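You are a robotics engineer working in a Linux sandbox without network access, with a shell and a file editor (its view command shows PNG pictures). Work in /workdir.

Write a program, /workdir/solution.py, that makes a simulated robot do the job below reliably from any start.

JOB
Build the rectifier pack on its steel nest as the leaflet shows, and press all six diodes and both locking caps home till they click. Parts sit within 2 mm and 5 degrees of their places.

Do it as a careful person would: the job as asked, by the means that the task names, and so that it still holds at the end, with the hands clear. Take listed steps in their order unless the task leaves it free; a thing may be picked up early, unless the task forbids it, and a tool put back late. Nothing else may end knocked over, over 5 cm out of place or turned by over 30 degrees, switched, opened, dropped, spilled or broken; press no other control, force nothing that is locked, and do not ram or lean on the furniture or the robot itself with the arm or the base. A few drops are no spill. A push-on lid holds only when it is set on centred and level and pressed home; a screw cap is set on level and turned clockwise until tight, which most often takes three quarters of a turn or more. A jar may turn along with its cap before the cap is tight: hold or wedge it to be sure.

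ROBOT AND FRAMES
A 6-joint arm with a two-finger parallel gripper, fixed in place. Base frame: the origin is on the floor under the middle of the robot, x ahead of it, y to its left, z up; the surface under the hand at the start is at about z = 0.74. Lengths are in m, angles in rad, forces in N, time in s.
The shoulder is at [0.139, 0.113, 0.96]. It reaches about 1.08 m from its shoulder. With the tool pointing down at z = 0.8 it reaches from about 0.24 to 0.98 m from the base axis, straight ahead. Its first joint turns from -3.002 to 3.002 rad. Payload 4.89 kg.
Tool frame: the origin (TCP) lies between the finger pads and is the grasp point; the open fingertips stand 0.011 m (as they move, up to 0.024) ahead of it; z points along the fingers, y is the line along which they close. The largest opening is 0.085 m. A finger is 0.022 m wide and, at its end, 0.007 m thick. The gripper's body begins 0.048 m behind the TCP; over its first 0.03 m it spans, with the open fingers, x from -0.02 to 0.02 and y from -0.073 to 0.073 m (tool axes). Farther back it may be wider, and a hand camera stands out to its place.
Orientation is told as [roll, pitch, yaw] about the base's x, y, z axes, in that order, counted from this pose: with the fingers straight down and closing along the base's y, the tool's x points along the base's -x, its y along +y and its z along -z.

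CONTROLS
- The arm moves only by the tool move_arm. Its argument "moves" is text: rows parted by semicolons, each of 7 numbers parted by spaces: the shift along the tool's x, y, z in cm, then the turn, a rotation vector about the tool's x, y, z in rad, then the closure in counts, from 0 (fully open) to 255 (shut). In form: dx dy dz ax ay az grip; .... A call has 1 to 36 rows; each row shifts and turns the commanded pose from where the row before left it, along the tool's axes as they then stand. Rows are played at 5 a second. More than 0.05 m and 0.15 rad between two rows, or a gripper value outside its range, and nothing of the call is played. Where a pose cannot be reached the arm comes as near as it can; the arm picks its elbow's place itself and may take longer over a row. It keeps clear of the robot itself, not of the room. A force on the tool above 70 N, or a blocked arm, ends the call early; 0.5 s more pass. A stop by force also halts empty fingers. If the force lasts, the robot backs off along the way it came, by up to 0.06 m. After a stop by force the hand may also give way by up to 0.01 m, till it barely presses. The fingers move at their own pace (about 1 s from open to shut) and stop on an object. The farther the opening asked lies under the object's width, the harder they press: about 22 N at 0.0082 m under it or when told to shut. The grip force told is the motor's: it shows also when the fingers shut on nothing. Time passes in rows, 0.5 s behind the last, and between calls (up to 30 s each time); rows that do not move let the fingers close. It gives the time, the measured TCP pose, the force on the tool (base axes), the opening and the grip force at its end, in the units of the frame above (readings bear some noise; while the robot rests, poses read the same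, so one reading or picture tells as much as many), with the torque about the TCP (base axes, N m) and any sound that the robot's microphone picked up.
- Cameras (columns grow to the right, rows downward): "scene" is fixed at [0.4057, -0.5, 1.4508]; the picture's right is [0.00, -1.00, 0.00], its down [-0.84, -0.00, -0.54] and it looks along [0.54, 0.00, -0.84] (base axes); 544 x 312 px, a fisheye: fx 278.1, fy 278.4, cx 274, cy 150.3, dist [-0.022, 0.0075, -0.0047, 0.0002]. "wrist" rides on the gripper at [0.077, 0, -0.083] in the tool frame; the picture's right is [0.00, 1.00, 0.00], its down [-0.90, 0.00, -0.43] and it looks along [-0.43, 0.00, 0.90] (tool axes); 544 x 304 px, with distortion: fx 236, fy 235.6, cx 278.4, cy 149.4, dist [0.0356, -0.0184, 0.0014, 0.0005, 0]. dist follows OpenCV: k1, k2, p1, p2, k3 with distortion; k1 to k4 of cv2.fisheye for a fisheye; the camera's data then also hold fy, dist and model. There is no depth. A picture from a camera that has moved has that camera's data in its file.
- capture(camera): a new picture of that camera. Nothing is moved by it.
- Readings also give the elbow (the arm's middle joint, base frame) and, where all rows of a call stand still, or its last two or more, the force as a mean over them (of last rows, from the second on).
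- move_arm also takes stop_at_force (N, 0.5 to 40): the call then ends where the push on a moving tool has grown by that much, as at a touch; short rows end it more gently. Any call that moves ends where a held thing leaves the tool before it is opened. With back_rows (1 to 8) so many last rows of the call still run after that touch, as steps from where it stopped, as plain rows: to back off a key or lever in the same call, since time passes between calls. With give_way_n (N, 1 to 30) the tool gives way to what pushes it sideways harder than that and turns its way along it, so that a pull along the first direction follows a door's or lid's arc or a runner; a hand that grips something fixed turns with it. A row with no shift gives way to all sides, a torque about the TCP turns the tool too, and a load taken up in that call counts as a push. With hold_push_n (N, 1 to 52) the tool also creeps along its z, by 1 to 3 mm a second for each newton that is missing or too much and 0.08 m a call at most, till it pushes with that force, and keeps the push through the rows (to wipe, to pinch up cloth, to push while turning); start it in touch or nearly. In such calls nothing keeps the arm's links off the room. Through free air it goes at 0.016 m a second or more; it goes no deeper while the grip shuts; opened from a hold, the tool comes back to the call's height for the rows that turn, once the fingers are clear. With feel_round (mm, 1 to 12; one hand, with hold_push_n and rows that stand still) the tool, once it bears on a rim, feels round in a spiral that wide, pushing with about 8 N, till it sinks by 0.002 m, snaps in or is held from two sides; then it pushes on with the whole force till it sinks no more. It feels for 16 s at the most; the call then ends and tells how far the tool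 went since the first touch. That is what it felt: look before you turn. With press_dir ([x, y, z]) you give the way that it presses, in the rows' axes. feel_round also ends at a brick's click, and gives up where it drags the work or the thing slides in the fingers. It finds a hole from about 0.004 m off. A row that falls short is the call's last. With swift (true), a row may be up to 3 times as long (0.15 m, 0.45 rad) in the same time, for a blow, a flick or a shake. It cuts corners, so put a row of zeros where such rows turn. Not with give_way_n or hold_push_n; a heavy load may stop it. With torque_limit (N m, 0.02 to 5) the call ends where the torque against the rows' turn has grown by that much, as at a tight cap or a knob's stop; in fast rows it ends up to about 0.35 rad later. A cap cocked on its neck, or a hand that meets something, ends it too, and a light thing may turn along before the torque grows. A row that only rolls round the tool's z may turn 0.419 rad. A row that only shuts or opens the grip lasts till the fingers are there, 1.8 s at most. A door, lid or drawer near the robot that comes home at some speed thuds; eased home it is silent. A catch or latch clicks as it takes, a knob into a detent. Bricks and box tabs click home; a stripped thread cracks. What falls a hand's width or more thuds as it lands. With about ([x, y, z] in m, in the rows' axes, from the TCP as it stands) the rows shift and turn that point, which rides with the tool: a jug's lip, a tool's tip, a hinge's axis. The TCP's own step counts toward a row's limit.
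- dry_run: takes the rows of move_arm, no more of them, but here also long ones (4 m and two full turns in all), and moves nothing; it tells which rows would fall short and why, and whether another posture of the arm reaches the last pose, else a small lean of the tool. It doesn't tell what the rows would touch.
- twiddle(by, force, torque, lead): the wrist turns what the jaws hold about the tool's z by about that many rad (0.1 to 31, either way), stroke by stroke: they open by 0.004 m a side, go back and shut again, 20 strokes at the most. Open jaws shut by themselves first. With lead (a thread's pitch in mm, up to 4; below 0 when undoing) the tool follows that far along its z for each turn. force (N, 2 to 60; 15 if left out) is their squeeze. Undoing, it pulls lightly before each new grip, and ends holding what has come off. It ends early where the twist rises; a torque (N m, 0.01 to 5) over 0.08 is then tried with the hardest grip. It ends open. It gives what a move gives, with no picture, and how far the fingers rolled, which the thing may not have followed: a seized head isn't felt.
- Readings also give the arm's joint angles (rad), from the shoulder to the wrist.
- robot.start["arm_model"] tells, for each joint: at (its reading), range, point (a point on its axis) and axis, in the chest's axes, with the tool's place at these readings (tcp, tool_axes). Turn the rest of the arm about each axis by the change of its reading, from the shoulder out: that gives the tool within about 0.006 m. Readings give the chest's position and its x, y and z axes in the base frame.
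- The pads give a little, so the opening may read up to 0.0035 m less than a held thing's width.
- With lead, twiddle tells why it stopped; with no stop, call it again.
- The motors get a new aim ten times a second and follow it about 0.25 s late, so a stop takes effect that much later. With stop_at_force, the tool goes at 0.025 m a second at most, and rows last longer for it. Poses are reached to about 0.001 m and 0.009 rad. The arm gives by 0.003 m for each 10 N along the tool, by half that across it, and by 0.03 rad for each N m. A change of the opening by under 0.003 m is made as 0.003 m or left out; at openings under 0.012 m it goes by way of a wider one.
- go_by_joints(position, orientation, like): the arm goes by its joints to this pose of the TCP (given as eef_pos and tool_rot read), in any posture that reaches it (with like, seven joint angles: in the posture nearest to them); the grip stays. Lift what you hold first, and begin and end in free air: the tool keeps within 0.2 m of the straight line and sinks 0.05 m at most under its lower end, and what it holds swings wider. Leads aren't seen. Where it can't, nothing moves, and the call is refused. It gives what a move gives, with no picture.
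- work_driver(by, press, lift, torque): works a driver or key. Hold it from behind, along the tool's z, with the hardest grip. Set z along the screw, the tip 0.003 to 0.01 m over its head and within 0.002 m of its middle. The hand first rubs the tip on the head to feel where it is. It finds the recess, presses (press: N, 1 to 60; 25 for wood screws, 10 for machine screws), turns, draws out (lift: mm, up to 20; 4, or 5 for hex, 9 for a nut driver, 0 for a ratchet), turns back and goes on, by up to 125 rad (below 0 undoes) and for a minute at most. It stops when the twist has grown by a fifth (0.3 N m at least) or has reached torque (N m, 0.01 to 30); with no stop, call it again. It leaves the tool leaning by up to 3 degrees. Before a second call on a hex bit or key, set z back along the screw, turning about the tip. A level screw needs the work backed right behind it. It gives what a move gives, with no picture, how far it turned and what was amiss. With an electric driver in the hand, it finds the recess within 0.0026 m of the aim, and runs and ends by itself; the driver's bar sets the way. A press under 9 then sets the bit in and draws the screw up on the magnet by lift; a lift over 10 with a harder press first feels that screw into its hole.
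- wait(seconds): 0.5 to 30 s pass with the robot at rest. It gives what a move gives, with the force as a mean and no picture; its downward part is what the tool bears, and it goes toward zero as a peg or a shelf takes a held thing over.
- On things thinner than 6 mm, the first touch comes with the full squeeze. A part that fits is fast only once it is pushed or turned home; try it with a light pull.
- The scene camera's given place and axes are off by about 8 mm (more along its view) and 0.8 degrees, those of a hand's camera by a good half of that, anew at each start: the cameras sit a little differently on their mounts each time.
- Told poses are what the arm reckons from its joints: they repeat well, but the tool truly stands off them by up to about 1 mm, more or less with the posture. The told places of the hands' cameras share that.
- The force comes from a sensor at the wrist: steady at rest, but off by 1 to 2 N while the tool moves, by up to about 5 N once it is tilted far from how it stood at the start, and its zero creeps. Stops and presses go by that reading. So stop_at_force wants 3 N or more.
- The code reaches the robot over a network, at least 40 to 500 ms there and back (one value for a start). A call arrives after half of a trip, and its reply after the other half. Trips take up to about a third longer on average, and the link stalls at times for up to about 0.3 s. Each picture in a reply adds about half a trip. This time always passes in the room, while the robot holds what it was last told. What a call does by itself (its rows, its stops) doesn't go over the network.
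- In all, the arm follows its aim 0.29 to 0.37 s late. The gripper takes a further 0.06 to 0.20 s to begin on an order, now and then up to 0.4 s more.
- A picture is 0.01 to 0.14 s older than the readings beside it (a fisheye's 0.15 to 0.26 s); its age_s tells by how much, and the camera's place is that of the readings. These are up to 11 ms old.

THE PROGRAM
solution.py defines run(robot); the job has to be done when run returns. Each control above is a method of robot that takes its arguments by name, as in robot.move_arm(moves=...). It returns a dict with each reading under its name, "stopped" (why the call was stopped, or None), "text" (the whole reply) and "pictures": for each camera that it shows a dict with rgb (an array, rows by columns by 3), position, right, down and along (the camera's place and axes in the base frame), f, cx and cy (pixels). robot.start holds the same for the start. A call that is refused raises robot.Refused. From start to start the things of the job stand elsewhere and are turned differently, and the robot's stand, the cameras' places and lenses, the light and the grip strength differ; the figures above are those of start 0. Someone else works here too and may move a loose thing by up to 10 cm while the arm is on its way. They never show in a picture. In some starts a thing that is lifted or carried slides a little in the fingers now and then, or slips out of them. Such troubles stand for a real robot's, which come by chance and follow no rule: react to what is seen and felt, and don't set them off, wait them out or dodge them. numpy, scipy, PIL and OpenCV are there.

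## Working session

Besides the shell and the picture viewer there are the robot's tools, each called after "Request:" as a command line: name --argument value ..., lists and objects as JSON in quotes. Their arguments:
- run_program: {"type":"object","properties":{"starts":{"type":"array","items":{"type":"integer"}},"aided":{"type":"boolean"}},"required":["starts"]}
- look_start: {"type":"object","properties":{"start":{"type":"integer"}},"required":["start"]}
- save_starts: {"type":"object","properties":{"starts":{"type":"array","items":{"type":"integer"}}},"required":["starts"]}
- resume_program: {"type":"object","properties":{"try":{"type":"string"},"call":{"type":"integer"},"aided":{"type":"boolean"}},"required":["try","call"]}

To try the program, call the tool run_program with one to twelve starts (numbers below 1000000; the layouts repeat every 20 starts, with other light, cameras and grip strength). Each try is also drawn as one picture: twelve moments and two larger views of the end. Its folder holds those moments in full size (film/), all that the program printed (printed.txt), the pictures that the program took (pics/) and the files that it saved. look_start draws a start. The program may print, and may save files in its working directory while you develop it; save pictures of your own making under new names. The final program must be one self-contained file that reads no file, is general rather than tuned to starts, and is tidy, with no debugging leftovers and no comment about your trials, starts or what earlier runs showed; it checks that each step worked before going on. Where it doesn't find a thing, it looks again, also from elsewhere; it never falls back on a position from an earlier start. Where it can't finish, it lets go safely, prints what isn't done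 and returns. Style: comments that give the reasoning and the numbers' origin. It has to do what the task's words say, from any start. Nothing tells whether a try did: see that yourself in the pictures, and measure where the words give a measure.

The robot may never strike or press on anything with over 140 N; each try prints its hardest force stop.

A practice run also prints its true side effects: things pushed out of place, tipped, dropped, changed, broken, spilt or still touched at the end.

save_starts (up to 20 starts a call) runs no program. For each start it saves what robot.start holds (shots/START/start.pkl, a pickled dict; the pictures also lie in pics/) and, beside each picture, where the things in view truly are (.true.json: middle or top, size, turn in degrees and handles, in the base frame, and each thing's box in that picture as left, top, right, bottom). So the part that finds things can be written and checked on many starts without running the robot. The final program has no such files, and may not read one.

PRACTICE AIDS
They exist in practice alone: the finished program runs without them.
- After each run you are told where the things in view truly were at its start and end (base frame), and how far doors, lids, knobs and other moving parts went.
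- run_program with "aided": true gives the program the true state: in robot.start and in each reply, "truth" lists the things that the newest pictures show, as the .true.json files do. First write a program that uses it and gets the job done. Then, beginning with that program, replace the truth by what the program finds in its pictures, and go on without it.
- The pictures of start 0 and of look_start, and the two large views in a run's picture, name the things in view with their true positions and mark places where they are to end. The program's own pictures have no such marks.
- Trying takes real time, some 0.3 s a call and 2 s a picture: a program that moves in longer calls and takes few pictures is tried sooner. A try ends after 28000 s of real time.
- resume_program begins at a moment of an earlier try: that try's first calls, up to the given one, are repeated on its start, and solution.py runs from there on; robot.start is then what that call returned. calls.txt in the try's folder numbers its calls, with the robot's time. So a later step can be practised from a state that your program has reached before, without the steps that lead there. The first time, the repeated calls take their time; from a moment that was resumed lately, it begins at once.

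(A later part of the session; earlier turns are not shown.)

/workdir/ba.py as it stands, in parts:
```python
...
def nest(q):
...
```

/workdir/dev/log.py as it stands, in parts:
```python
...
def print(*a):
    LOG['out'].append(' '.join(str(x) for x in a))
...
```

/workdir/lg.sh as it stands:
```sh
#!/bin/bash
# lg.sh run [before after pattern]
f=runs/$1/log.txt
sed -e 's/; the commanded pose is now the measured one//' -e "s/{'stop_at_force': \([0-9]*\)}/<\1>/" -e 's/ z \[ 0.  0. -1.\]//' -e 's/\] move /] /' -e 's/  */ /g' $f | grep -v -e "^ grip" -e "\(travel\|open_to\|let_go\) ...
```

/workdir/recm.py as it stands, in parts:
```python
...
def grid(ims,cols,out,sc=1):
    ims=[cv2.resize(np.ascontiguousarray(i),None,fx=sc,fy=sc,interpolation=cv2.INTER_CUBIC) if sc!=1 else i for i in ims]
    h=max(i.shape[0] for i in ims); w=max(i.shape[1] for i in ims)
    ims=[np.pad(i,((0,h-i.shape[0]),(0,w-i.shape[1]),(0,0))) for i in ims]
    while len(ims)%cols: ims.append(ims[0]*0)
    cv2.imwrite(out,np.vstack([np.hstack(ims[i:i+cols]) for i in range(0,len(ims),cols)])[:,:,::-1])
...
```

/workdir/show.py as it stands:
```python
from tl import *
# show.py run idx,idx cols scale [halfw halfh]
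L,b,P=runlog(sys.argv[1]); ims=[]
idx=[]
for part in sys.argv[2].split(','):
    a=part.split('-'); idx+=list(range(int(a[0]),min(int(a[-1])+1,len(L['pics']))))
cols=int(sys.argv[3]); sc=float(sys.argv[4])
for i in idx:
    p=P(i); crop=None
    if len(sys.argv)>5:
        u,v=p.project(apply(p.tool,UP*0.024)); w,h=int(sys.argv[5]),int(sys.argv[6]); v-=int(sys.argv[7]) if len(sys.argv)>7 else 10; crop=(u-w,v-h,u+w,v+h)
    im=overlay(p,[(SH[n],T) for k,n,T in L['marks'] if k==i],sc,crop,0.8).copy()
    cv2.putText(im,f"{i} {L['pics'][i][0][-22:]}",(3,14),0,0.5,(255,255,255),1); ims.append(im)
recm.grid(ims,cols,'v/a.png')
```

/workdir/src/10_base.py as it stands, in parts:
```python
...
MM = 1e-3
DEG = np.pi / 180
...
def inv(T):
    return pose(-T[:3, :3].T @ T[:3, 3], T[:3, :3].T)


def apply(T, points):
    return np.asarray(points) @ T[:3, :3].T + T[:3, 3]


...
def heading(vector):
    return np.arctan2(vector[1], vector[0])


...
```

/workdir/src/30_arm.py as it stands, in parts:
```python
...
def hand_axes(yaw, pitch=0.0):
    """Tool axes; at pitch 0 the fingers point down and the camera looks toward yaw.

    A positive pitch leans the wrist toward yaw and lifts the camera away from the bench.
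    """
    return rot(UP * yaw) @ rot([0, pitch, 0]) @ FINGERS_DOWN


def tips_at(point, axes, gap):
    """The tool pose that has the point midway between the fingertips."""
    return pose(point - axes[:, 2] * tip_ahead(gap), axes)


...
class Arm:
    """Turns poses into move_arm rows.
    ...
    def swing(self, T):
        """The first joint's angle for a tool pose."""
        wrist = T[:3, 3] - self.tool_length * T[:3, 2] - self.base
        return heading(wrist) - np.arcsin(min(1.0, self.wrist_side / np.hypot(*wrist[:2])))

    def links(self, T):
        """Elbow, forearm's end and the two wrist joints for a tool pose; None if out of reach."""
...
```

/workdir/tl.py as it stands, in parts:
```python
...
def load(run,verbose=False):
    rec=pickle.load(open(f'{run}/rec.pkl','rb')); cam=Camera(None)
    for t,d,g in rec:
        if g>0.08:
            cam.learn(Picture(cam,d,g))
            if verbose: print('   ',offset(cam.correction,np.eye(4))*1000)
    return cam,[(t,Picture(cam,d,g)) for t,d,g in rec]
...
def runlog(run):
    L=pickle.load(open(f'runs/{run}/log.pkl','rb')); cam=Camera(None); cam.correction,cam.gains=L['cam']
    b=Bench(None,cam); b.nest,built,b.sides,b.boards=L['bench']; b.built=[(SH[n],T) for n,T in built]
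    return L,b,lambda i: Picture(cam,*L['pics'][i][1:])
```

Request:
run_program --starts '[8,2,3]'

```text
start 8: the program ran to its end; ended at 767 s after 377 calls; force stops 0; side effects: none; picture: runs/013_start8/film.png
truly, at the start (base frame, m): large heat sink middle [0.655, 0.171, 0.754], turned -98.0 degrees; lead frame middle [0.826, 0.204, 0.744], turned -71.0 degrees; small heat sink middle [0.667, 0.005, 0.747], turned -5.0 degrees; black diode middle [0.887, -0.118, 0.746], turned -139.0 degrees; black diode middle [0.864, -0.282, 0.746], turned 142.0 degrees; black diode middle [0.641, 0.066, 0.746], turned 90.0 degrees; red diode middle [0.777, -0.225, 0.746], turned 173.0 degrees; red diode middle [0.91, -0.017, 0.746], turned -29.0 degrees; red diode middle [0.849, -0.08, 0.746], turned -148.0 degrees; locking cap middle [0.669, -0.091, 0.746], turned -162.0 degrees; locking cap middle [0.612, -0.252, 0.746], turned -87.0 degrees
truly, at the end (base frame, m): large heat sink middle [0.797, 0.03, 0.77], turned -90.0 degrees; lead frame middle [0.793, 0.031, 0.766], turned -90.0 degrees; small heat sink middle [0.791, 0.03, 0.777], turned -90.0 degrees; black diode middle [0.829, 0.03, 0.768], turned -16.0 degrees; black diode middle [0.807, -0.013, 0.768], turned 88.0 degrees; black diode middle [0.807, 0.072, 0.768], turned 68.0 degrees; red diode middle [0.806, 0.03, 0.782], turned 13.0 degrees; red diode middle [0.794, 0.053, 0.782], turned 50.0 degrees; red diode middle [0.794, 0.006, 0.782], turned 107.0 degrees; locking cap middle [0.772, -0.006, 0.782], turned -155.0 degrees; locking cap middle [0.772, 0.065, 0.782], turned -79.0 degrees; rectifier leaflet middle [1.04, -0.008, 0.873], turned -91.0 degrees; bearing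 carton middle [0.802, 0.355, 0.748], turned -85.0 degrees; regulator carton middle [0.687, 0.355, 0.75], turned -4.0 degrees; brush carton middle [0.897, 0.44, 0.748], turned -98.0 degrees; brown mailer right inner wall middle [0.733, 0.462, 0.741], turned to 0.0 degrees (shut 90.0, open 0.0)
truly, parts that move: brown mailer right inner wall turns from 90 (shut) to 0 (open) degrees: 0 at the start, 0 to 0 on the way, 0 at the end; brown mailer right wall top turns from 90 (shut) to 0 (open) degrees: 0 at the start, 0 to 0 on the way, 0 at the end; brown mailer right outer wall turns from 90 (shut) to 0 (open) degrees: -0 at the start, -0 to -0 on the way, -0 at the end; brown mailer right front ear turns from 90 (shut) to 0 (open) degrees: -0 at the start, -0 to -0 on the way, -0 at the end; brown mailer right back ear turns from 90 (shut) to 0 (open) degrees: 0 at the start, 0 to 0 on the way, 0 at the end
real s 580 cpu 59 pics 73 left 0 ['a finger came down on something beside the lead frame', 'a finger came down on something beside the red diode', 'a finger came down on something beside the red diode']

start 2: the program ran to its end; ended at 684 s after 326 calls; force stops 0; side effects: rect black is still touched; picture: runs/013_start2/film.png
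truly, at the start (base frame, m): large heat sink middle [0.689, 0.168, 0.754], turned 11.0 degrees; lead frame middle [0.633, 0.016, 0.744], turned 135.0 degrees; small heat sink middle [0.876, 0.181, 0.747], turned -178.0 degrees; black diode middle [0.71, -0.21, 0.746], turned -55.0 degrees; black diode middle [0.902, 0.068, 0.746], turned -175.0 degrees; black diode middle [0.582, -0.088, 0.746], turned -171.0 degrees; red diode middle [0.696, -0.285, 0.746], turned 148.0 degrees; red diode middle [0.721, -0.156, 0.746], turned -50.0 degrees; red diode middle [0.665, -0.166, 0.746], turned -29.0 degrees; locking cap middle [0.915, -0.056, 0.746], turned 6.0 degrees; regulator carton middle [0.637, 0.305, 0.75], turned -4.0 degrees; brown mailer right front ear middle [0.593, 0.5, 0.741], turned to -0.0 degrees (shut 90.0, open 0.0); brown mailer right inner wall middle [0.683, 0.412, 0.741], turned to 0.0 degrees (shut 90.0, open 0.0); brown mailer right wall top middle [0.683, 0.449, 0.741], turned to 0.0 degrees (shut 90.0, open 0.0)
truly, at the end (base frame, m): large heat sink middle [0.747, -0.02, 0.77], turned -90.0 degrees; lead frame middle [0.633, 0.016, 0.744], turned 135.0 degrees; small heat sink middle [0.876, 0.181, 0.747], turned -178.0 degrees; black diode middle [0.78, -0.021, 0.786], turned -2.0 degrees; black diode middle [0.627, -0.06, 0.75], turned 70.0 degrees; black diode middle [0.779, -0.02, 0.768], turned -135.0 degrees; red diode middle [0.665, -0.166, 0.746], turned -29.0 degrees; locking cap middle [0.915, -0.056, 0.746], turned 6.0 degrees; rectifier leaflet middle [1.08, -0.008, 0.873], turned -96.0 degrees
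truly, parts that move: brown mailer right front ear turns from 90 (shut) to 0 (open) degrees: -0 at the start, -0 to -0 on the way, -0 at the end; brown mailer right inner wall turns from 90 (shut) to 0 (open) degrees: 0 at the start, 0 to 0 on the way, 0 at the end; brown mailer right wall top turns from 90 (shut) to 0 (open) degrees: 0 at the start, 0 to 0 on the way, 0 at the end; brown mailer right back ear turns from 90 (shut) to 0 (open) degrees: 0 at the start, 0 to 0 on the way, 0 at the end; brown mailer right outer wall turns from 90 (shut) to 0 (open) degrees: -0 at the start, -0 to -0 on the way, -0 at the end; brown mailer right lid wing turns from 90 (shut) to 0 (open) degrees: 0 at the start, 0 to 0 on the way, 0 at the end
Traceback (most recent call last):
  File "solution.py", line 1796, in run
    try: _run(Spy(robot))
         ~~~~^^^^^^^^^^^^
  File "solution.py", line 1721, in run
    Job(robot).build()
    ~~~~~~~~~~~~~~~~^^
  File "solution.py", line 1716, in build
    self.add_next()
    ~~~~~~~~~~~~~^^
  File "solution.py", line 1709, in add_next
    raise Trouble(f"the {step.shape.name} could not be fitted")
<run_path>.Trouble: the black diode could not be fitted

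real s 488 cpu 89 pics 76 left 10 ['row 4: the held thing left the tool', "the black diode doesn't sit in its place", "the black diode doesn't sit in its place", "the black diode doesn't sit in its place", "the black diode won't go into its place", 'row 4: the held thing left the tool', 'the fingers missed the black diode', "the black diode doesn't sit in its place", "the black diode doesn't sit in its place", 'the arm fell short of a pose', 'the arm fell short of a pose', 'the arm fell short of a pose']

start 3: the program ran to its end; ended at 593 s after 281 calls; force stops 0; side effects: none; picture: runs/013_start3/film.png
truly, at the start (base frame, m): large heat sink middle [0.663, 0.079, 0.754], turned 87.0 degrees; lead frame middle [0.661, 0.286, 0.744], turned -172.0 degrees; small heat sink middle [0.835, 0.211, 0.747], turned 133.0 degrees; black diode middle [0.905, 0.051, 0.746], turned 51.0 degrees; black diode middle [0.683, -0.131, 0.746], turned -39.0 degrees; black diode middle [0.89, -0.242, 0.746], turned 82.0 degrees; red diode middle [0.717, -0.058, 0.746], turned -126.0 degrees; red diode middle [0.733, -0.244, 0.746], turned -158.0 degrees; red diode middle [0.82, -0.066, 0.746], turned 164.0 degrees; locking cap middle [0.732, -0.196, 0.746], turned -59.0 degrees; locking cap middle [0.894, 0.095, 0.746], turned 43.0 degrees
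truly, at the end (base frame, m): large heat sink middle [0.797, 0.08, 0.77], turned -90.0 degrees; lead frame middle [0.794, 0.081, 0.766], turned -90.0 degrees; small heat sink middle [0.791, 0.079, 0.777], turned -90.0 degrees; black diode middle [0.807, 0.123, 0.768], turned 23.0 degrees; red diode middle [0.717, -0.058, 0.746], turned -126.0 degrees; red diode middle [0.733, -0.244, 0.746], turned -158.0 degrees; red diode middle [0.807, 0.079, 0.782], turned 106.0 degrees; locking cap middle [0.732, -0.196, 0.746], turned -59.0 degrees; locking cap middle [0.894, 0.095, 0.746], turned 43.0 degrees
truly, parts that move: brown mailer right inner wall turns from 90 (shut) to 0 (open) degrees: 0 at the start, 0 to 0 on the way, 0 at the end; brown mailer right wall top turns from 90 (shut) to 0 (open) degrees: 0 at the start, 0 to 0 on the way, 0 at the end; brown mailer right outer wall turns from 90 (shut) to 0 (open) degrees: -0 at the start, -0 to -0 on the way, -0 at the end; brown mailer right back ear turns from 90 (shut) to 0 (open) degrees: 0 at the start, 0 to 0 on the way, 0 at the end; brown mailer right lid wing turns from 90 (shut) to 0 (open) degrees: 0 at the start, 0 to 0 on the way, 0 at the end; brown mailer right front ear turns from 90 (shut) to 0 (open) degrees: -0 at the start, -0 to -0 on the way, -0 at the end
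Traceback (most recent call last):
  File "solution.py", line 1796, in run
    try: _run(Spy(robot))
         ~~~~^^^^^^^^^^^^
  File "solution.py", line 1721, in run
    Job(robot).build()
    ~~~~~~~~~~~~~~~~^^
  File "solution.py", line 1716, in build
    self.add_next()
    ~~~~~~~~~~~~~^^
  File "solution.py", line 1709, in add_next
    raise Trouble(f"the {step.shape.name} could not be fitted")
<run_path>.Trouble: the red diode could not be fitted

real s 406 cpu 45 pics 57 left 4 ["the black diode doesn't sit in its place", 'row 12: the arm was blocked (forearm on something outside)', 'row 6: the arm was blocked (forearm on something outside)', 'row 5: the arm was blocked (forearm on something outside)', 'row 5: the arm was blocked (forearm on something outside)', 'row 5: the arm was blocked (forearm on something outside)', 'row 5: the arm was blocked (forearm on something outside)', 'row 5: the arm was blocked (forearm on something outside)', 'row 6: the arm was blocked (forearm on something outside)', 'row 6: the arm was blocked (forearm on something outside)', 'row 5: the arm was blocked (forearm on something outside)', 'row 5: the arm was blocked (forearm on something outside)', 'row 6: the arm was blocked (forearm on something outside)']
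```

```bash
cd /workdir; ./lg.sh 013_start2 10 4 | head -150
```

```text
 held black diode moved [-0.69 -0.26 0.12] [ 0. -3.2 -0. ] agree 0.36 like 0.65
[43] stand_up/set_down/feel <3> tips [-88.7 -66.3 11.1] gap 12.3 F [-1.3 -0.7 0.5] stopped in row 11: TOUCH 
[48] pic 11 approach
 found black diode 0.79 [-136.8 -65.9 6.3] yaw -169.8 z [-0.98 -0.18 0. ]
 found black diode 0.77 [-89.9 -56.3 0. ] yaw -0.1 z [0. 0. 1.]
 take black diode put [-89.9 -56.3 32.6] yaw 179.9 open 22.1 cost 0.00
[50] take/feel <5> tips [-89.4 -56.5 9.4] gap 22.1 F [ 0.2 -0.7 0. ] 
[52] pic 12 take
 held black diode moved [-0.18 -0.06 0. ] [0. 0. 0.] agree 0.36 like 0.62
[53] take tips [-90. -56. 62.7] gap 0.0 F [-0.2 0.1 -0.1] stopped in row 4: the held thing left the tool 
Trying again: stopped in row 4: the held thing left the tool
[58] pic 13 retrieve
[60] pic 14 retrieve
 found black diode 0.77 [-136.7 -65.3 6.3] yaw -166.7 z [-0.97 -0.23 0. ]
 found black diode 0.71 [-90.1 -56.8 0. ] yaw -0.1 z [0. 0. 1.]
--
[83] pic 19 put
 held black diode moved [ 0.46 -0.02 0. ] [-0. -0. -0.] agree 0.43 like 0.69
 refit large heat sink [-0.5 0.1 16. ] yaw -0.3 z [0. 0. 1.] agree 0.56
[84] put tips [51.4 -0.2 32. ] gap 11.5 F [ 0.1 -0.3 0.4] 
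[85] put/feel <8> tips [52.2 -0.5 29.9] gap 11.5 F [0.4 0.7 1.2] stopped in row 7: TOUCH 
 left 3.2 [ 0.69 0.04 3.2 -2. 1. 4.2 ]
[90] pic 20 look_at_pack
 sits 0.0
 sits 0.37
 sits 0.37
Trying again: the black diode doesn't sit in its place
[92] pic 21 look_at_pack
 sits 0.0
 sits 0.37
 sits 0.36
--
[115] pic 26 put
 held black diode moved [0.72 0.04 0. ] [ 0. -0. 0.] agree 0.42 like 0.67
 refit large heat sink [-0.6 0.8 16. ] yaw -0.1 z [0. 0. 1.] agree 0.57
[116] put tips [51.6 1. 32. ] gap 11.5 F [-0.3 -0.3 0.4] 
[117] put/feel <8> tips [52. 0.9 27.5] gap 11.5 F [-0.3 -0.2 2.4] 
 left 1.01 [ 0.47 0.2 1.01 0.98 -4.01 0.33]
[122] pic 27 look_at_pack
 sits 0.0
 sits 0.31
 sits 0.35
Trying again: the black diode doesn't sit in its place
[124] pic 28 look_at_pack
 sits 0.0
 sits 0.29
 sits 0.32
--
[147] pic 33 put
 held black diode moved [ 0.57 -0.12 0. ] [-0. 0. -0.] agree 0.44 like 0.70
 refit large heat sink [-0.5 0.4 16. ] yaw -0.4 z [0. 0. 1.] agree 0.58
[148] put tips [51.3 -0.1 32.3] gap 11.2 F [-0.2 -0.5 0.1] 
[149] put/feel <8> tips [52. -0.4 30.4] gap 11.2 F [ 0.2 -0.1 0.6] stopped in row 7: TOUCH 
 left 3.81 [ 0.47 0.19 3.81 -1.99 2.01 1.82]
[154] pic 34 look_at_pack
 sits 0.0
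 sits 0.35
 sits 0.35
Trying again: the black diode doesn't sit in its place
[156] pic 35 look_at_pack
 sits 0.0
 sits 0.35
 sits 0.34
--
 refit large heat sink [-0.3 0.3 16. ] yaw -0.2 z [0. 0. 1.] agree 0.58
[184] put tips [51.9 -0.6 31.7] gap 11.2 F [-0.2 -0.6 0.4] 
[185] put/feel <8> tips [52.2 -0.3 30.8] gap 11.2 F [-0.7 -0.5 1.4] stopped in row 7: TOUCH 
 left 4.28 [0.47 0.12 4.28 0.03 5. 2.42]
[187] pic 42 put
 held black diode moved [0.06 0.03 0. ] [-0. 0. -0.] agree 0.53 like 0.70
 refit large heat sink [-0.3 0.3 16. ] yaw -0.2 z [0. 0. 1.] agree 0.59
[188] put tips [52.2 -0.2 31.6] gap 11.2 F [-0.3 0. 0.1] 
[189] put/feel <8> tips [52.8 -0.4 30.6] gap 11.2 F [ 0.1 -0.2 1.2] stopped in row 7: TOUCH 
 left 4.14 [ 0.87 -0.08 4.14 0.98 -4.01 1.46]
Trying again: the black diode won't go into its place
[191] free/lay_aside/set_down/feel <3> tips [-149.8 -19.6 7.9] gap 11.2 F [-0.6 -0.7 -0.2] stopped in row 19: TOUCH 
[196] pic 43 retrieve
[198] pic 44 retrieve
 found black diode 0.72 [-150.1 -20. 0. ] yaw -0.1 z [0. 0. 1.]
--
[209] stand_up/set_down/feel <3> tips [-121.2 132.9 11.1] gap 12.3 F [-0.5 -0.7 -0.2] 
[214] pic 47 approach
 found black diode 0.76 [-149.7 -20.9 0. ] yaw -0.1 z [0. 0. 1.]
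 found black diode 0.73 [-89.5 -58.8 0. ] yaw -0.1 z [0. 0. 1.]
 found black diode 0.74 [-119.7 142.9 0. ] yaw -0.1 z [0. 0. 1.]
 take black diode put [-119.7 142.9 32.6] yaw 179.9 open 22.1 cost 0.00
[216] take/feel <5> tips [-119.5 143. 8.7] gap 22.1 F [0.2 0.6 0.8] 
[218] pic 48 take
 held black diode moved [ 0.02 -0.21 0. ] [-0. -0. -0.] agree 0.29 like 0.59
[219] take tips [-119.6 142.9 62.5] gap 0.0 F [-0.7 -0.1 -0.1] stopped in row 4: the held thing left the tool 
Trying again: stopped in row 4: the held thing left the tool
[224] pic 49 retrieve
[226] pic 50 retrieve
 found black diode 0.69 [-149.9 -21.6 0. ] yaw -0.1 z [0. 0. 1.]
 found black diode 0.72 [-121.2 146.7 0. ] yaw -0.1 z [0. 0. 1.]
 found black diode 0.71 [-121.1 147.2 0. ] yaw -0.1 z [0. 0. 1.]
 free black diode 0.23 [-131.4 50. 5.1] yaw 89.9 z [-0. -0.77 -0.64]
[229] pic 51 approach
 found black diode 0.75 [-149.9 -18.9 0. ] yaw -0.1 z [0. 0. 1.]
 found black diode 0.76 [-89.6 -56.5 0. ] yaw -0.1 z [0. 0. 1.]
 take black diode put [-89.6 -56.5 32.6] yaw 179.9 open 22.1 cost 0.00
[231] take/feel <5> tips [-89.4 -56.7 9. ] gap 22.1 F [ 0.2 -0.5 0.1] 
Trying again: the fingers missed the black diode
[237] pic 52 retrieve
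[239] pic 53 retrieve
 found black diode 0.72 [-140. -114. 0.] yaw -0.1 z [0. 0. 1.]
 found black diode 0.72 [-121.4 147.8 0. ] yaw -0.1 z [0. 0. 1.]
--
[249] pic 56 put
 held black diode moved [ 0.64 -0.09 0. ] [ 0. -0. 0.] agree 0.48 like 0.71
 refit large heat sink [-0.2 0.5 16. ] yaw -0.2 z [0. 0. 1.] agree 0.62
[250] put tips [52.2 -0.2 32.4] gap 11.2 F [-0.3 -0.5 0.1] 
[251] put/feel <8> tips [52.4 -0.3 30.8] gap 11.2 F [ 0.1 -0.4 0.8] stopped in row 7: TOUCH 
 left 3.27 [ 0.52 -0.61 3.27 0.01 3. -4.6 ]
[256] pic 57 look_at_pack
 sits 0.0
 sits 0.36
 sits 0.33
Trying again: the black diode doesn't sit in its place
[258] pic 58 look_at_pack
 sits 0.0
 sits 0.36
 sits 0.32
--
[281] pic 63 put
 held black diode moved [ 0.52 -0.11 0. ] [0. 0. 0.] agree 0.48 like 0.70
 refit large heat sink [-0.2 0.3 16. ] yaw -0.2 z [0. 0. 1.] agree 0.56
[282] put tips [51.5 -0.7 31.1] gap 11.2 F [-0.7 -0.4 0.4] 
[283] put/feel <8> tips [53. -0.6 30.6] gap 11.2 F [-0.5 0.3 1. ] stopped in row 7: TOUCH 
 left 4.07 [ 0.97 0.09 4.07 -3. -5. 1.65]
[288] pic 64 look_at_pack
 sits 0.0
 sits 0.37
 sits 0.35
Trying again: the black diode doesn't sit in its place
[290] pic 65 look_at_pack
 sits 0.0
 sits 0.38
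 sits 0.36
--
 take black diode put [-120.9 146.7 32.6] yaw 179.9 open 22.1 cost 0.00
[299] take/feel <5> tips [-120.2 146.9 8.3] gap 22.4 F [-0.1 0.1 -0.1] 
[301] pic 69 take
 held black diode moved [-0.02 -0.09 0. ] [ 0. -0. 0.] agree 0.30 like 0.60
[302] take tips [-120.8 147. 61.9] gap 11.5 F [ 0. 0.5 -0.5] 
[303] put/travel tips [52.4 -0.6 45. ] gap 11.5 F [-2. -0.1 5.9] ['heard: snap']
[304] pic 70 put
 held black diode moved [ 0.43 -0.27 0. ] [-0. 0. 0.] agree 0.51 like 0.72
 refit large heat sink [-0.3 0.5 16. ] yaw -0.3 z [0. 0. 1.] agree 0.58
[305] put tips [52.8 -1.3 43.2] gap 11.2 F [-4.3 0.6 27.2] 
```

```bash
cd /workdir; ./lg.sh 013_start3 12 16 | head -80; echo; ./lg.sh 013_start8 5 2; grep -h "sits" runs/013_start8/log.txt runs/013_start3/log.txt | tr '\n' ';'
```

```text
 held black diode moved [-0.25 0.04 0. ] [ 0. -0. -0.] agree 0.43 like 0.64
[51] take tips [-119.8 -206.9 61.9] gap 11.5 F [ 0. -0.2 -0.4] 
[53] pic 12 put
 held black diode moved [0.47 0. 0. ] [ 0. -0. -0.] agree 0.43 like 0.75
 refit large heat sink [ 0.2 -0.2 16. ] yaw -0.1 z [0. 0. 1.] agree 0.70
[54] put tips [52.3 -0.6 32.2] gap 11.5 F [ 0. -0.6 0.2] 
[55] put/feel <8> tips [52. -0.2 27.1] gap 11.5 F [-1.1 -0.5 0.7] stopped in row 7: TOUCH 
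 left 0.67 [-0.14 0.03 0.67 -2. 2. -0.53]
[60] pic 13 look_at_pack
 sits 0.0
 sits 0.31
 sits 0.31
Trying again: the black diode doesn't sit in its place
[62] pic 14 look_at_pack
 sits 0.0
 sits 0.31
 sits 0.3
[64] pic 15 retrieve
[66] pic 16 retrieve
 found black diode 0.66 [121.6 -36.1 6.3] yaw 50.3 z [0.64 0.77 0. ]
 free black diode 0.57 [ 45.2 -142.1 11.9] yaw 92.8 z [ 0.26 -0.68 -0.69]
 free black diode 0.68 [54.6 -0.7 17.7] yaw -150.2 z [-0.19 -0.01 0.98]
 take black diode shift [53.7 -0.8 49.2] yaw -90.0 open 25.0 cost 3.16
[69] retrieve/take/feel <5> tips [54.2 -1.1 24.2] gap 25.2 F [-0.3 -0.6 0.5] 
[71] retrieve/take tips [53.3 -0.7 62.5] gap 11.5 F [-0.7 -0.2 0.1] 
[73] retrieve/lay_aside/set_down/feel <3> tips [-90. -40.4 6.1] gap 11.5 F [-0.8 -0.5 0.3] 
[78] pic 17 approach
 found black diode 0.76 [-89.8 -39.7 0. ] yaw 0.0 z [0. 0. 1.]
 take black diode put [-89.8 -39.7 32.6] yaw -180.0 open 22.1 cost 0.00
--
 held red diode moved [0.27 0.03 0. ] [-0. -0. 0.] agree 0.50 like 0.75
 refit small heat sink [ 0.3 -0.1 30. ] yaw -0.6 z [0. 0. 1.] agree 0.72
[235] put tips [29.5 -0.5 46.7] gap 11.1 F [ 0. -0.3 0.5] 
[236] put/feel <8> tips [29.6 -0.9 42.9] gap 11.1 F [-1.4 -0.1 4.1] 
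 left 1.87 [ 0.21 0.09 1.87 -2. 0.03 1.9 ]
[241] pic 45 look_at_pack
 sits 0.83
[243] finish/press/feel <4> tips [29.6 -0. 46.6] gap 4.4 F [-0.6 -0.7 0.9] stopped in row 15: TOUCH 
 press 1.31
[244] finish/press/feel <26> tips [29.5 0.1 45.2] gap 4.8 F [-1. 0.2 3.3] stopped in row 20: TOUCH ['heard: snap']
 press -0.09
[247] approach/travel tips [ -40.1 -291.5 61.1] gap 11.8 F [-0.9 -0.6 0.4] stopped in row 12: the arm was blocked (forearm on something outside) 
Trying again: stopped in row 12: the arm was blocked (forearm on something outside)
[250] pic 46 retrieve
[251] retrieve/travel tips [ -49.2 -298.3 84.8] gap 5.9 F [-0.7 -1. -0.1] stopped in row 6: the arm was blocked (forearm on something outside) 
Trying again: stopped in row 6: the arm was blocked (forearm on something outside)
[253] pic 47 retrieve
[254] retrieve/travel tips [ -48.9 -309.6 84.5] gap 5.9 F [0.3 0.3 0.9] stopped in row 5: the arm was blocked (forearm on something outside) 
Trying again: stopped in row 5: the arm was blocked (forearm on something outside)
[256] pic 48 retrieve
[257] retrieve/travel tips [ -48.5 -297.6 83.4] gap 5.9 F [-0.8 -1. 0.2] stopped in row 5: the arm was blocked (forearm on something outside) 
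Trying again: stopped in row 5: the arm was blocked (forearm on something outside)
[259] pic 49 retrieve
[260] retrieve/travel tips [ -48.1 -298.4 85. ] gap 5.9 F [-0.2 -1.2 0.1] stopped in row 5: the arm was blocked (forearm on something outside) 
Trying again: stopped in row 5: the arm was blocked (forearm on something outside)
[262] pic 50 retrieve
[263] retrieve/travel tips [ -49.1 -298.9 84.4] gap 5.9 F [-0.2 -0.5 0. ] stopped in row 5: the arm was blocked (forearm on something outside) 
Trying again: stopped in row 5: the arm was blocked (forearm on something outside)
[265] pic 51 retrieve
[266] retrieve/travel tips [ -47.9 -298.4 85. ] gap 5.9 F [-0.5 -1.4 -0.1] stopped in row 5: the arm was blocked (forearm on something outside) 
Trying again: stopped in row 5: the arm was blocked (forearm on something outside)
[268] pic 52 retrieve
[269] retrieve/travel tips [ -49.1 -298. 84.9] gap 5.9 F [-0.5 -0.4 0.3] stopped in row 6: the arm was blocked (forearm on something outside) 
Trying again: stopped in row 6: the arm was blocked (forearm on something outside)
[271] pic 53 retrieve
[272] retrieve/travel tips [ -48.4 -296.7 84.2] gap 5.9 F [-1.2 -0.8 0. ] stopped in row 6: the arm was blocked (forearm on something outside) 
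Trying again: stopped in row 6: the arm was blocked (forearm on something outside)
[274] pic 54 retrieve
[275] retrieve/travel tips [ -48.7 -299. 84.5] gap 5.9 F [ 0.6 -1.1 -0.4] stopped in row 5: the arm was blocked (forearm on something outside) 
Trying again: stopped in row 5: the arm was blocked (forearm on something outside)
[277] pic 55 retrieve
[278] retrieve/travel tips [ -48.4 -297.4 84.5] gap 5.9 F [-0.1 -1.2 0.3] stopped in row 5: the arm was blocked (forearm on something outside) 
Trying again: stopped in row 5: the arm was blocked (forearm on something outside)
[280] pic 56 retrieve
[281] retrieve/travel tips [ -48.1 -298.6 85. ] gap 5.9 F [ 0. -0.2 0.3] stopped in row 6: the arm was blocked (forearm on something outside) 
Trying again: stopped in row 6: the arm was blocked (forearm on something outside)

 found lead frame 0.83 [ 34. 167.7 0. ] yaw 18.8 z [0. 0. 1.]
[143] pic 28 approach
 found lead frame 0.82 [ 33.9 167.4 0. ] yaw 18.8 z [0. 0. 1.]
 take lead frame put [ 55.1 193.8 25.5] yaw 141.3 open 29.3 cost 0.57
[145] take/feel <5> tips [ 55.1 193.9 8.1] gap 28.8 F [0.2 0.3 1.7] stopped in row 12: TOUCH 
Trying again: a finger came down on something beside the lead frame
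[150] pic 29 retrieve
[152] pic 30 retrieve
--
 press 0.12
[225] pic 44 approach
 found red diode 0.88 [ 80.1 -105.2 6.3] yaw -150.9 z [-0.87 -0.49 0. ]
 take red diode tip [ 70.1 -110.8 25.6] yaw -150.9 open 17.5 cost 0.00
[228] take/feel <5> tips [ 70.5 -111.4 5.4] gap 18.0 F [-0.3 -0.4 -0.4] stopped in row 13: TOUCH 
Trying again: a finger came down on something beside the red diode
[233] pic 45 retrieve
[235] pic 46 retrieve
--
 free red diode 0.52 [132.1 -42.7 -2.1] yaw -30.1 z [ 0.22 -0.43 0.88]
[238] pic 47 approach
 found red diode 0.87 [ 79.8 -104.7 6.3] yaw -145.8 z [-0.83 -0.56 0. ]
 take red diode tip [ 70.2 -111.2 25.6] yaw -145.8 open 20.5 cost 0.00
[240] take/feel <5> tips [ 70.4 -111.4 6.6] gap 20.9 F [ 0. -0.3 0.4] stopped in row 13: TOUCH 
Trying again: a finger came down on something beside the red diode
[245] pic 48 retrieve
[247] pic 49 retrieve
    sits 0.69 [0.08 0.33 0.   0.   0.   4.45];    sits 0.6;    sits 0.89;    sits 0.84;    sits 0.74 [-0.17 -0.37  0.    0.    0.    0.25];    sits 0.7 [  0.21  -0.51   0.     0.     0.   -16.7 ];    sits 0.82;    sits 0.9;    sits 0.9;    sits 1.07;    sits 1.03;    sits 0.75 [-0.01 -0.03  0.    0.    0.   -0.55];    sits 0.0;    sits 0.31;    sits 0.31;    sits 0.0;    sits 0.31;    sits 0.3;    sits 0.54;    sits 0.89;    sits 0.86;    sits 0.71 [ 0.01 -0.49  0.    0.    0.    2.89];    sits 0.67 [ 0.06 -0.08  0.    0.    0.   -7.39];    sits 0.83;
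```

```bash
cd /workdir; python3 show.py 013_start8 44,45,46,47 2 1.3; cp v/a.png v/b.png; python3 show.py 013_start3 13,14,1,2 2 1.3; python3 - <<'EOF'
from tl import *
for r in ('013_start3','013_start8','013_start2'):
    L,b,P=runlog(r); print(b.nest[:3,3], b.yaw/DEG, b.sides, [(np.round((inv(b.nest)@f)[:3,3],3), round(heading((inv(b.nest)@f)[:3,0])/DEG,1), round(h,3)) for f,h in b.boards])
EOF
sed -n '/\[245\]/,/\[250\]/p' runs/013_start3/log.txt | cut -c1-170; grep -n "red diode" runs/013_start3/log.txt | head; sed -n '/\[245\]/,/\[256\]/p' runs/013_start8/log.txt | cut -c1-150
```

```text
[0.78 0.08 0.74] -0.007891107888712714 (np.float64(-0.47299999999999975), np.float64(0.6700000000000013)) [(array([ 0.2 ,  0.05, -0.  ]), np.float64(-0.5), np.float64(0.213)), (array([ 0.31,  0.78, -0.  ]), np.float64(-2.0), np.float64(0.411))]
[0.78 0.03 0.74] 0.0746257614472543 (np.float64(-0.46999999999999975), np.float64(0.5590000000000013)) [(array([ 0.17, -0.05, -0.  ]), np.float64(-1.6), np.float64(0.226))]
[ 0.73 -0.02  0.74] 0.06846863926190208 (np.float64(-0.47599999999999976), np.float64(0.5560000000000012)) [(array([ 0.26,  0.02, -0.  ]), np.float64(-6.1), np.float64(0.216))]
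[245] move finish/press/let_go/open_to  tips [29.  -0.1 43.6] gap 11.8 F [-0.1 -0.9  0.8]  
[246] move finish/press/let_go  tips [29.1 -0.  60.8] gap 11.8 F [ 0.2 -1.  -0.5]  
[247] move approach/travel  tips [ -40.1 -291.5   61.1] gap 11.8 F [-0.9 -0.6  0.4] stopped in row 12: the arm was blocked (forearm on something outside); the commanded p
Trying again: stopped in row 12: the arm was blocked (forearm on something outside); the commanded pose is now the measured one
[248] move retrieve/open_to  tips [ -40.1 -291.3   61.1] gap 5.9 F [-1.  -0.8  0.4]  
[249] move retrieve/travel  tips [ -48.1 -314.9   83.9] gap 5.9 F [ 0.2 -0.7  0.3]  
[250] pic 46 retrieve
21:   found red diode 0.64 [ -35.  -321.     6.3] yaw -159.8 z [-0.94 -0.35  0.  ]
22:   found red diode 0.62 [ -58.8 -135.9    0. ] yaw 0.0 z [0. 0. 1.]
23:   found red diode 0.70 [  51.6 -148.     6.3] yaw 170.2 z [-0.99  0.17  0.  ]
30:   found red diode 0.76 [  52.8 -148.2    6.3] yaw 170.0 z [-0.98  0.17  0.  ]
31:   found red diode 0.55 [ -53.2 -129.1    6.3] yaw -125.2 z [-0.58 -0.82  0.  ]
38:   found red diode 0.78 [ -34.8 -321.9    6.3] yaw -164.4 z [-0.96 -0.27  0.  ]
39:   found red diode 0.75 [ -54.8 -131.     6.3] yaw -129.3 z [-0.63 -0.77  0.  ]
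40:   found red diode 0.80 [  51.3 -149.3    6.3] yaw 160.0 z [-0.94  0.34  0.  ]
315:   found red diode 0.83 [ -35.3 -320.9    6.3] yaw -158.8 z [-0.93 -0.36  0.  ]
316:   found red diode 0.85 [  51.6 -148.3    6.3] yaw 166.2 z [-0.97  0.24  0.  ]
[245] pic 48 retrieve
[246] move retrieve/travel  tips [  67.5 -115.    84.1] gap 4.1 F [-0.3  0.2  0.6]  
[247] pic 49 retrieve
   found red diode 0.85 [125.  -42.5   6.3] yaw -27.7 z [ 0.89 -0.46  0.  ]
   found red diode 0.90 [  79.9 -105.3    6.3] yaw -149.3 z [-0.86 -0.51  0.  ]
   found red diode 0.86 [  79.9 -105.4    6.3] yaw -151.1 z [-0.88 -0.48  0.  ]
   free red diode 0.57 [135.4 -44.5  -1.5] yaw -149.8 z [-0.25 -0.25  0.94]
[248] move approach/travel  tips [  69.3 -110.6   61.8] gap 4.1 F [-0.1  0.   0.8]  
[249] move approach/open_to  tips [  69.4 -110.6   61.8] gap 18.0 F [0.  0.  0.7]  
[250] pic 50 approach
   found red diode 0.87 [  79.8 -105.2    6.3] yaw -150.5 z [-0.87 -0.49  0.  ]
   take red diode tip [  69.8 -110.9   25.6] yaw -150.5 z [ 0.  0. -1.] open 17.5 cost 0.00
[251] move take/travel  tips [  69.5 -110.5   31.1] gap 18.0 F [0.1 0.5 0.7]  
[252] move take/feel {'stop_at_force': 5} tips [  69.8 -111.     1.6] gap 18.0 F [ 0.  -0.3  0.9]  
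[253] move take/open_to  tips [  69.8 -111.     1.4] gap 12.7 F [0.1 0.6 0.7]  
[254] move take  tips [  69.6 -111.3   62.3] gap 12.5 F [-0.2  0.  -0.3]  
[255] move stand_up/travel  tips [-151.7  -86.2   41.1] gap 12.5 F [ 0.7  0.1 -2.9]  
[256] pic 51 stand_up
```

View /workdir/v/b.png

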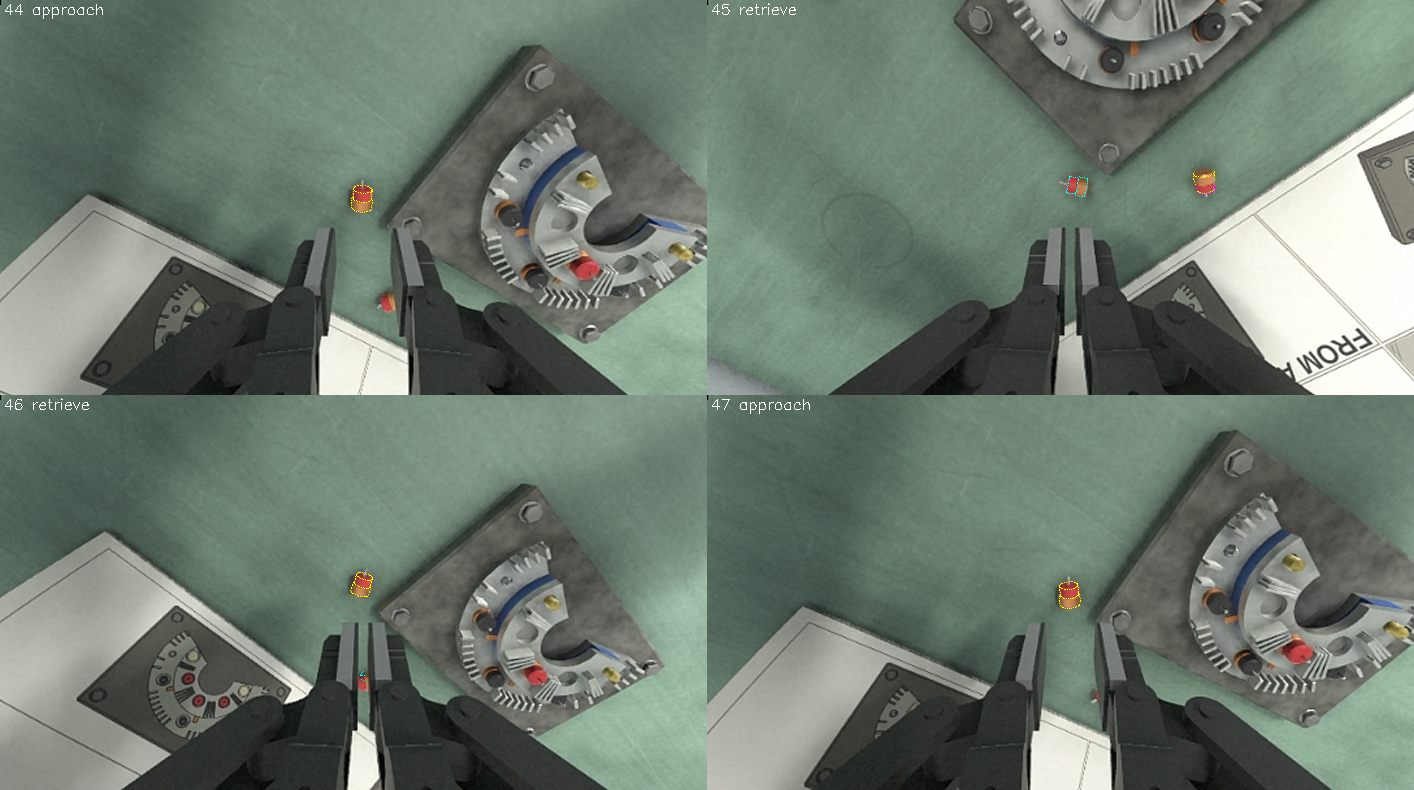

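View /workdir/v/a.png

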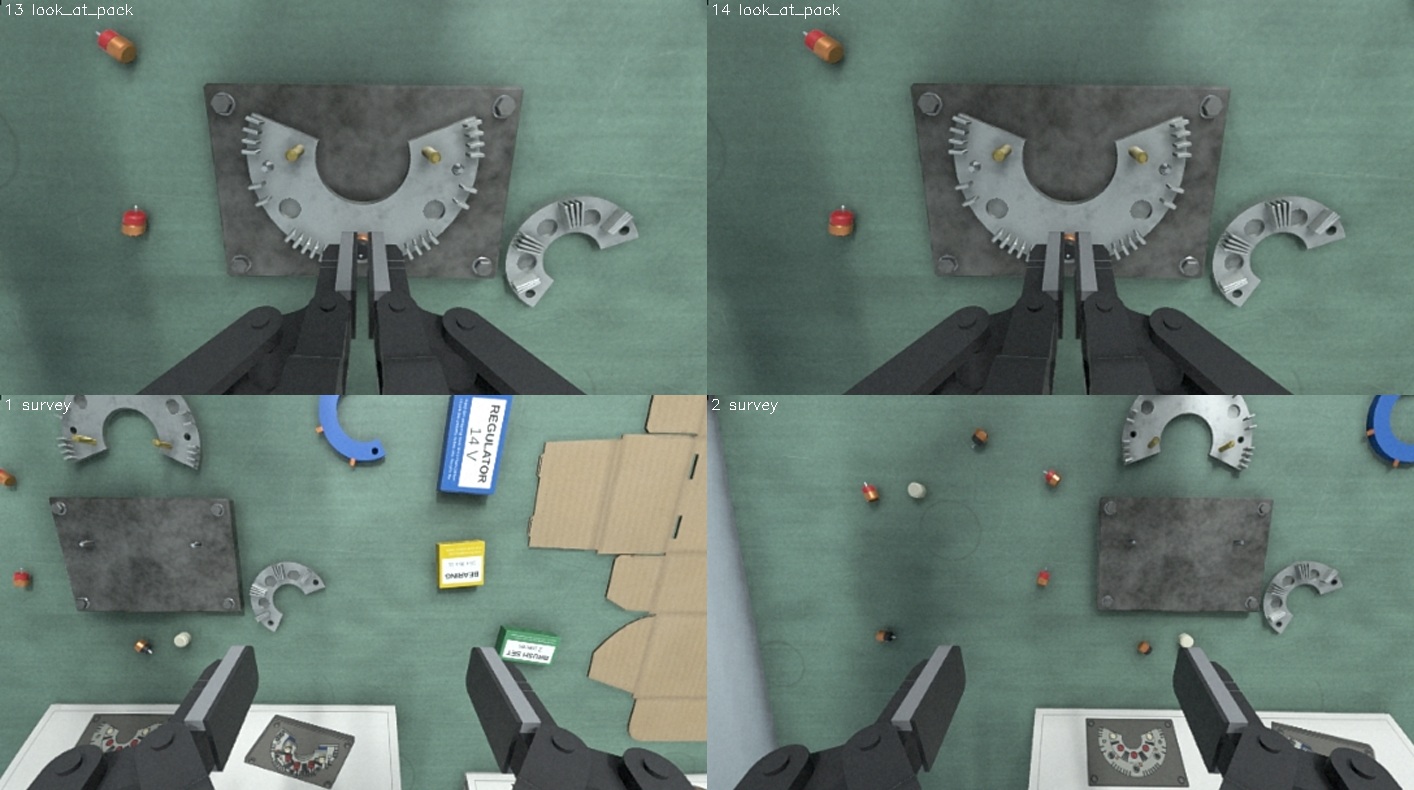

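```bash
cd /workdir; ls runs/013_start3/film; python3 - <<'EOF'
from tl import *
import pickle
L,b,P=runlog('013_start3')
class R: pass
r=R(); r.start=pickle.load(open('shots/3/start.pkl','rb'))
arm=Arm(r); print(arm.base, arm.wrist_side, arm.forearm_side, arm.upper_arm, arm.forearm, arm.wrist_link, arm.tool_length)
print(np.array(r.start['arm_model']['point']), np.array(r.start['arm_model']['axis']))
for p,y in (([-40.1,-291.5,61.1],-160),([-48.1,-314.9,83.9],-45),([-48.4,-298,84.5],-10)):
    T=tips_at(apply(b.nest,np.array(p)*MM),hand_axes(y*DEG),0.01)
    print(np.round(apply(inv(b.nest),np.array(arm.links(T)))/MM), arm.swing(T)/DEG)
T=P(46).tool; print(np.round(apply(inv(b.nest),np.array(arm.links(T)))/MM))
print(b.nest)
EOF
python3 - <<'EOF'
from PIL import Image
import glob
f=sorted(glob.glob('/workdir/runs/013_start3/film/*'))
ims=[Image.open(f[i]).convert('RGB') for i in (0,-1)]
w,h=ims[0].size; o=Image.new('RGB',(w*2,h)); [o.paste(m,(i*w,0)) for i,m in enumerate(ims)]; o=o.resize((1400,int(1400*h/w/2))); o.save('/workdir/v/a.png')
EOF
```

```text
00_0s.png
01_41s.png
02_64s.png
03_93s.png
04_121s.png
05_151s.png
06_205s.png
07_263s.png
08_329s.png
09_409s.png
10_505s.png
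11_593s.png
[0.06 0.   0.96] 0.13401357 0.007015000000000004 0.42499232046344976 0.39203353552280057 0.10000423966468366 0.24200726999999997
[[ 0.06  0.    0.  ]
 [ 0.08  0.14  0.  ]
 [ 0.08  0.14  0.  ]
 [ 0.06  0.01  0.42]
 [ 0.43 -0.04  0.31]
 [ 0.45  0.09  0.31]
 [ 0.55  0.08  0.21]] [[ 0.    0.    1.  ]
 [ 0.12  0.99  0.  ]
 [ 0.    0.    0.  ]
 [ 0.12  0.99  0.  ]
 [-0.12 -0.99  0.  ]
 [-0.99  0.12  0.  ]
 [-0.    0.   -1.  ]]
[[-475. -202.  546.]
 [-188. -356.  327.]
 [-128. -244.  327.]
 [ -40. -291.  327.]] -28.266431165116785
[[-488. -206.  554.]
 [-198. -374.  350.]
 [-134. -265.  350.]
 [ -48. -315.  350.]] -30.265101535093553
[[-489. -199.  558.]
 [-197. -360.  351.]
 [-136. -249.  351.]
 [ -48. -298.  351.]] -29.065447447464823
[[-495. -198.  562.]
 [-214. -359.  340.]
 [-151. -249.  340.]
 [ -65. -298.  349.]]
[[ 1.    0.    0.    0.78]
 [-0.    1.    0.    0.08]
 [ 0.    0.    1.    0.74]
 [ 0.    0.    0.    1.  ]]
```

View /workdir/v/a.png

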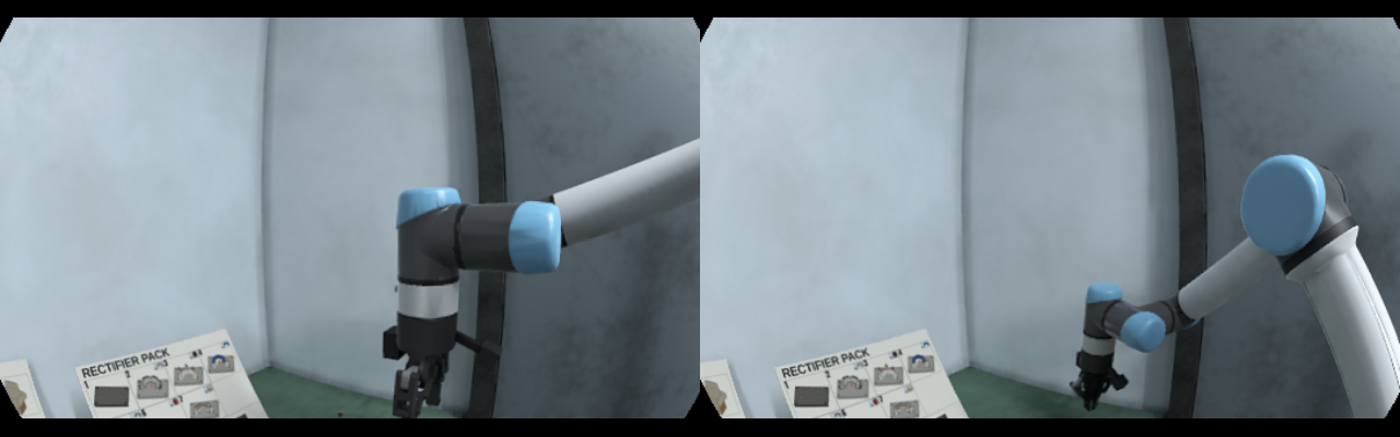

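```bash
cd /workdir; python3 - <<'EOF'
import cv2,numpy as np,recm
ims=[]
for s in range(20):
    im=cv2.imread(f'shots/{s}/pics/000_scene.png')[...,::-1]; im=cv2.resize(im,(380,218),interpolation=cv2.INTER_AREA).copy(); cv2.putText(im,str(s),(3,16),0,0.6,(255,255,0),2); ims.append(im)
recm.grid(ims,4,'v/a.png')
EOF
```

```text
(no output)
```

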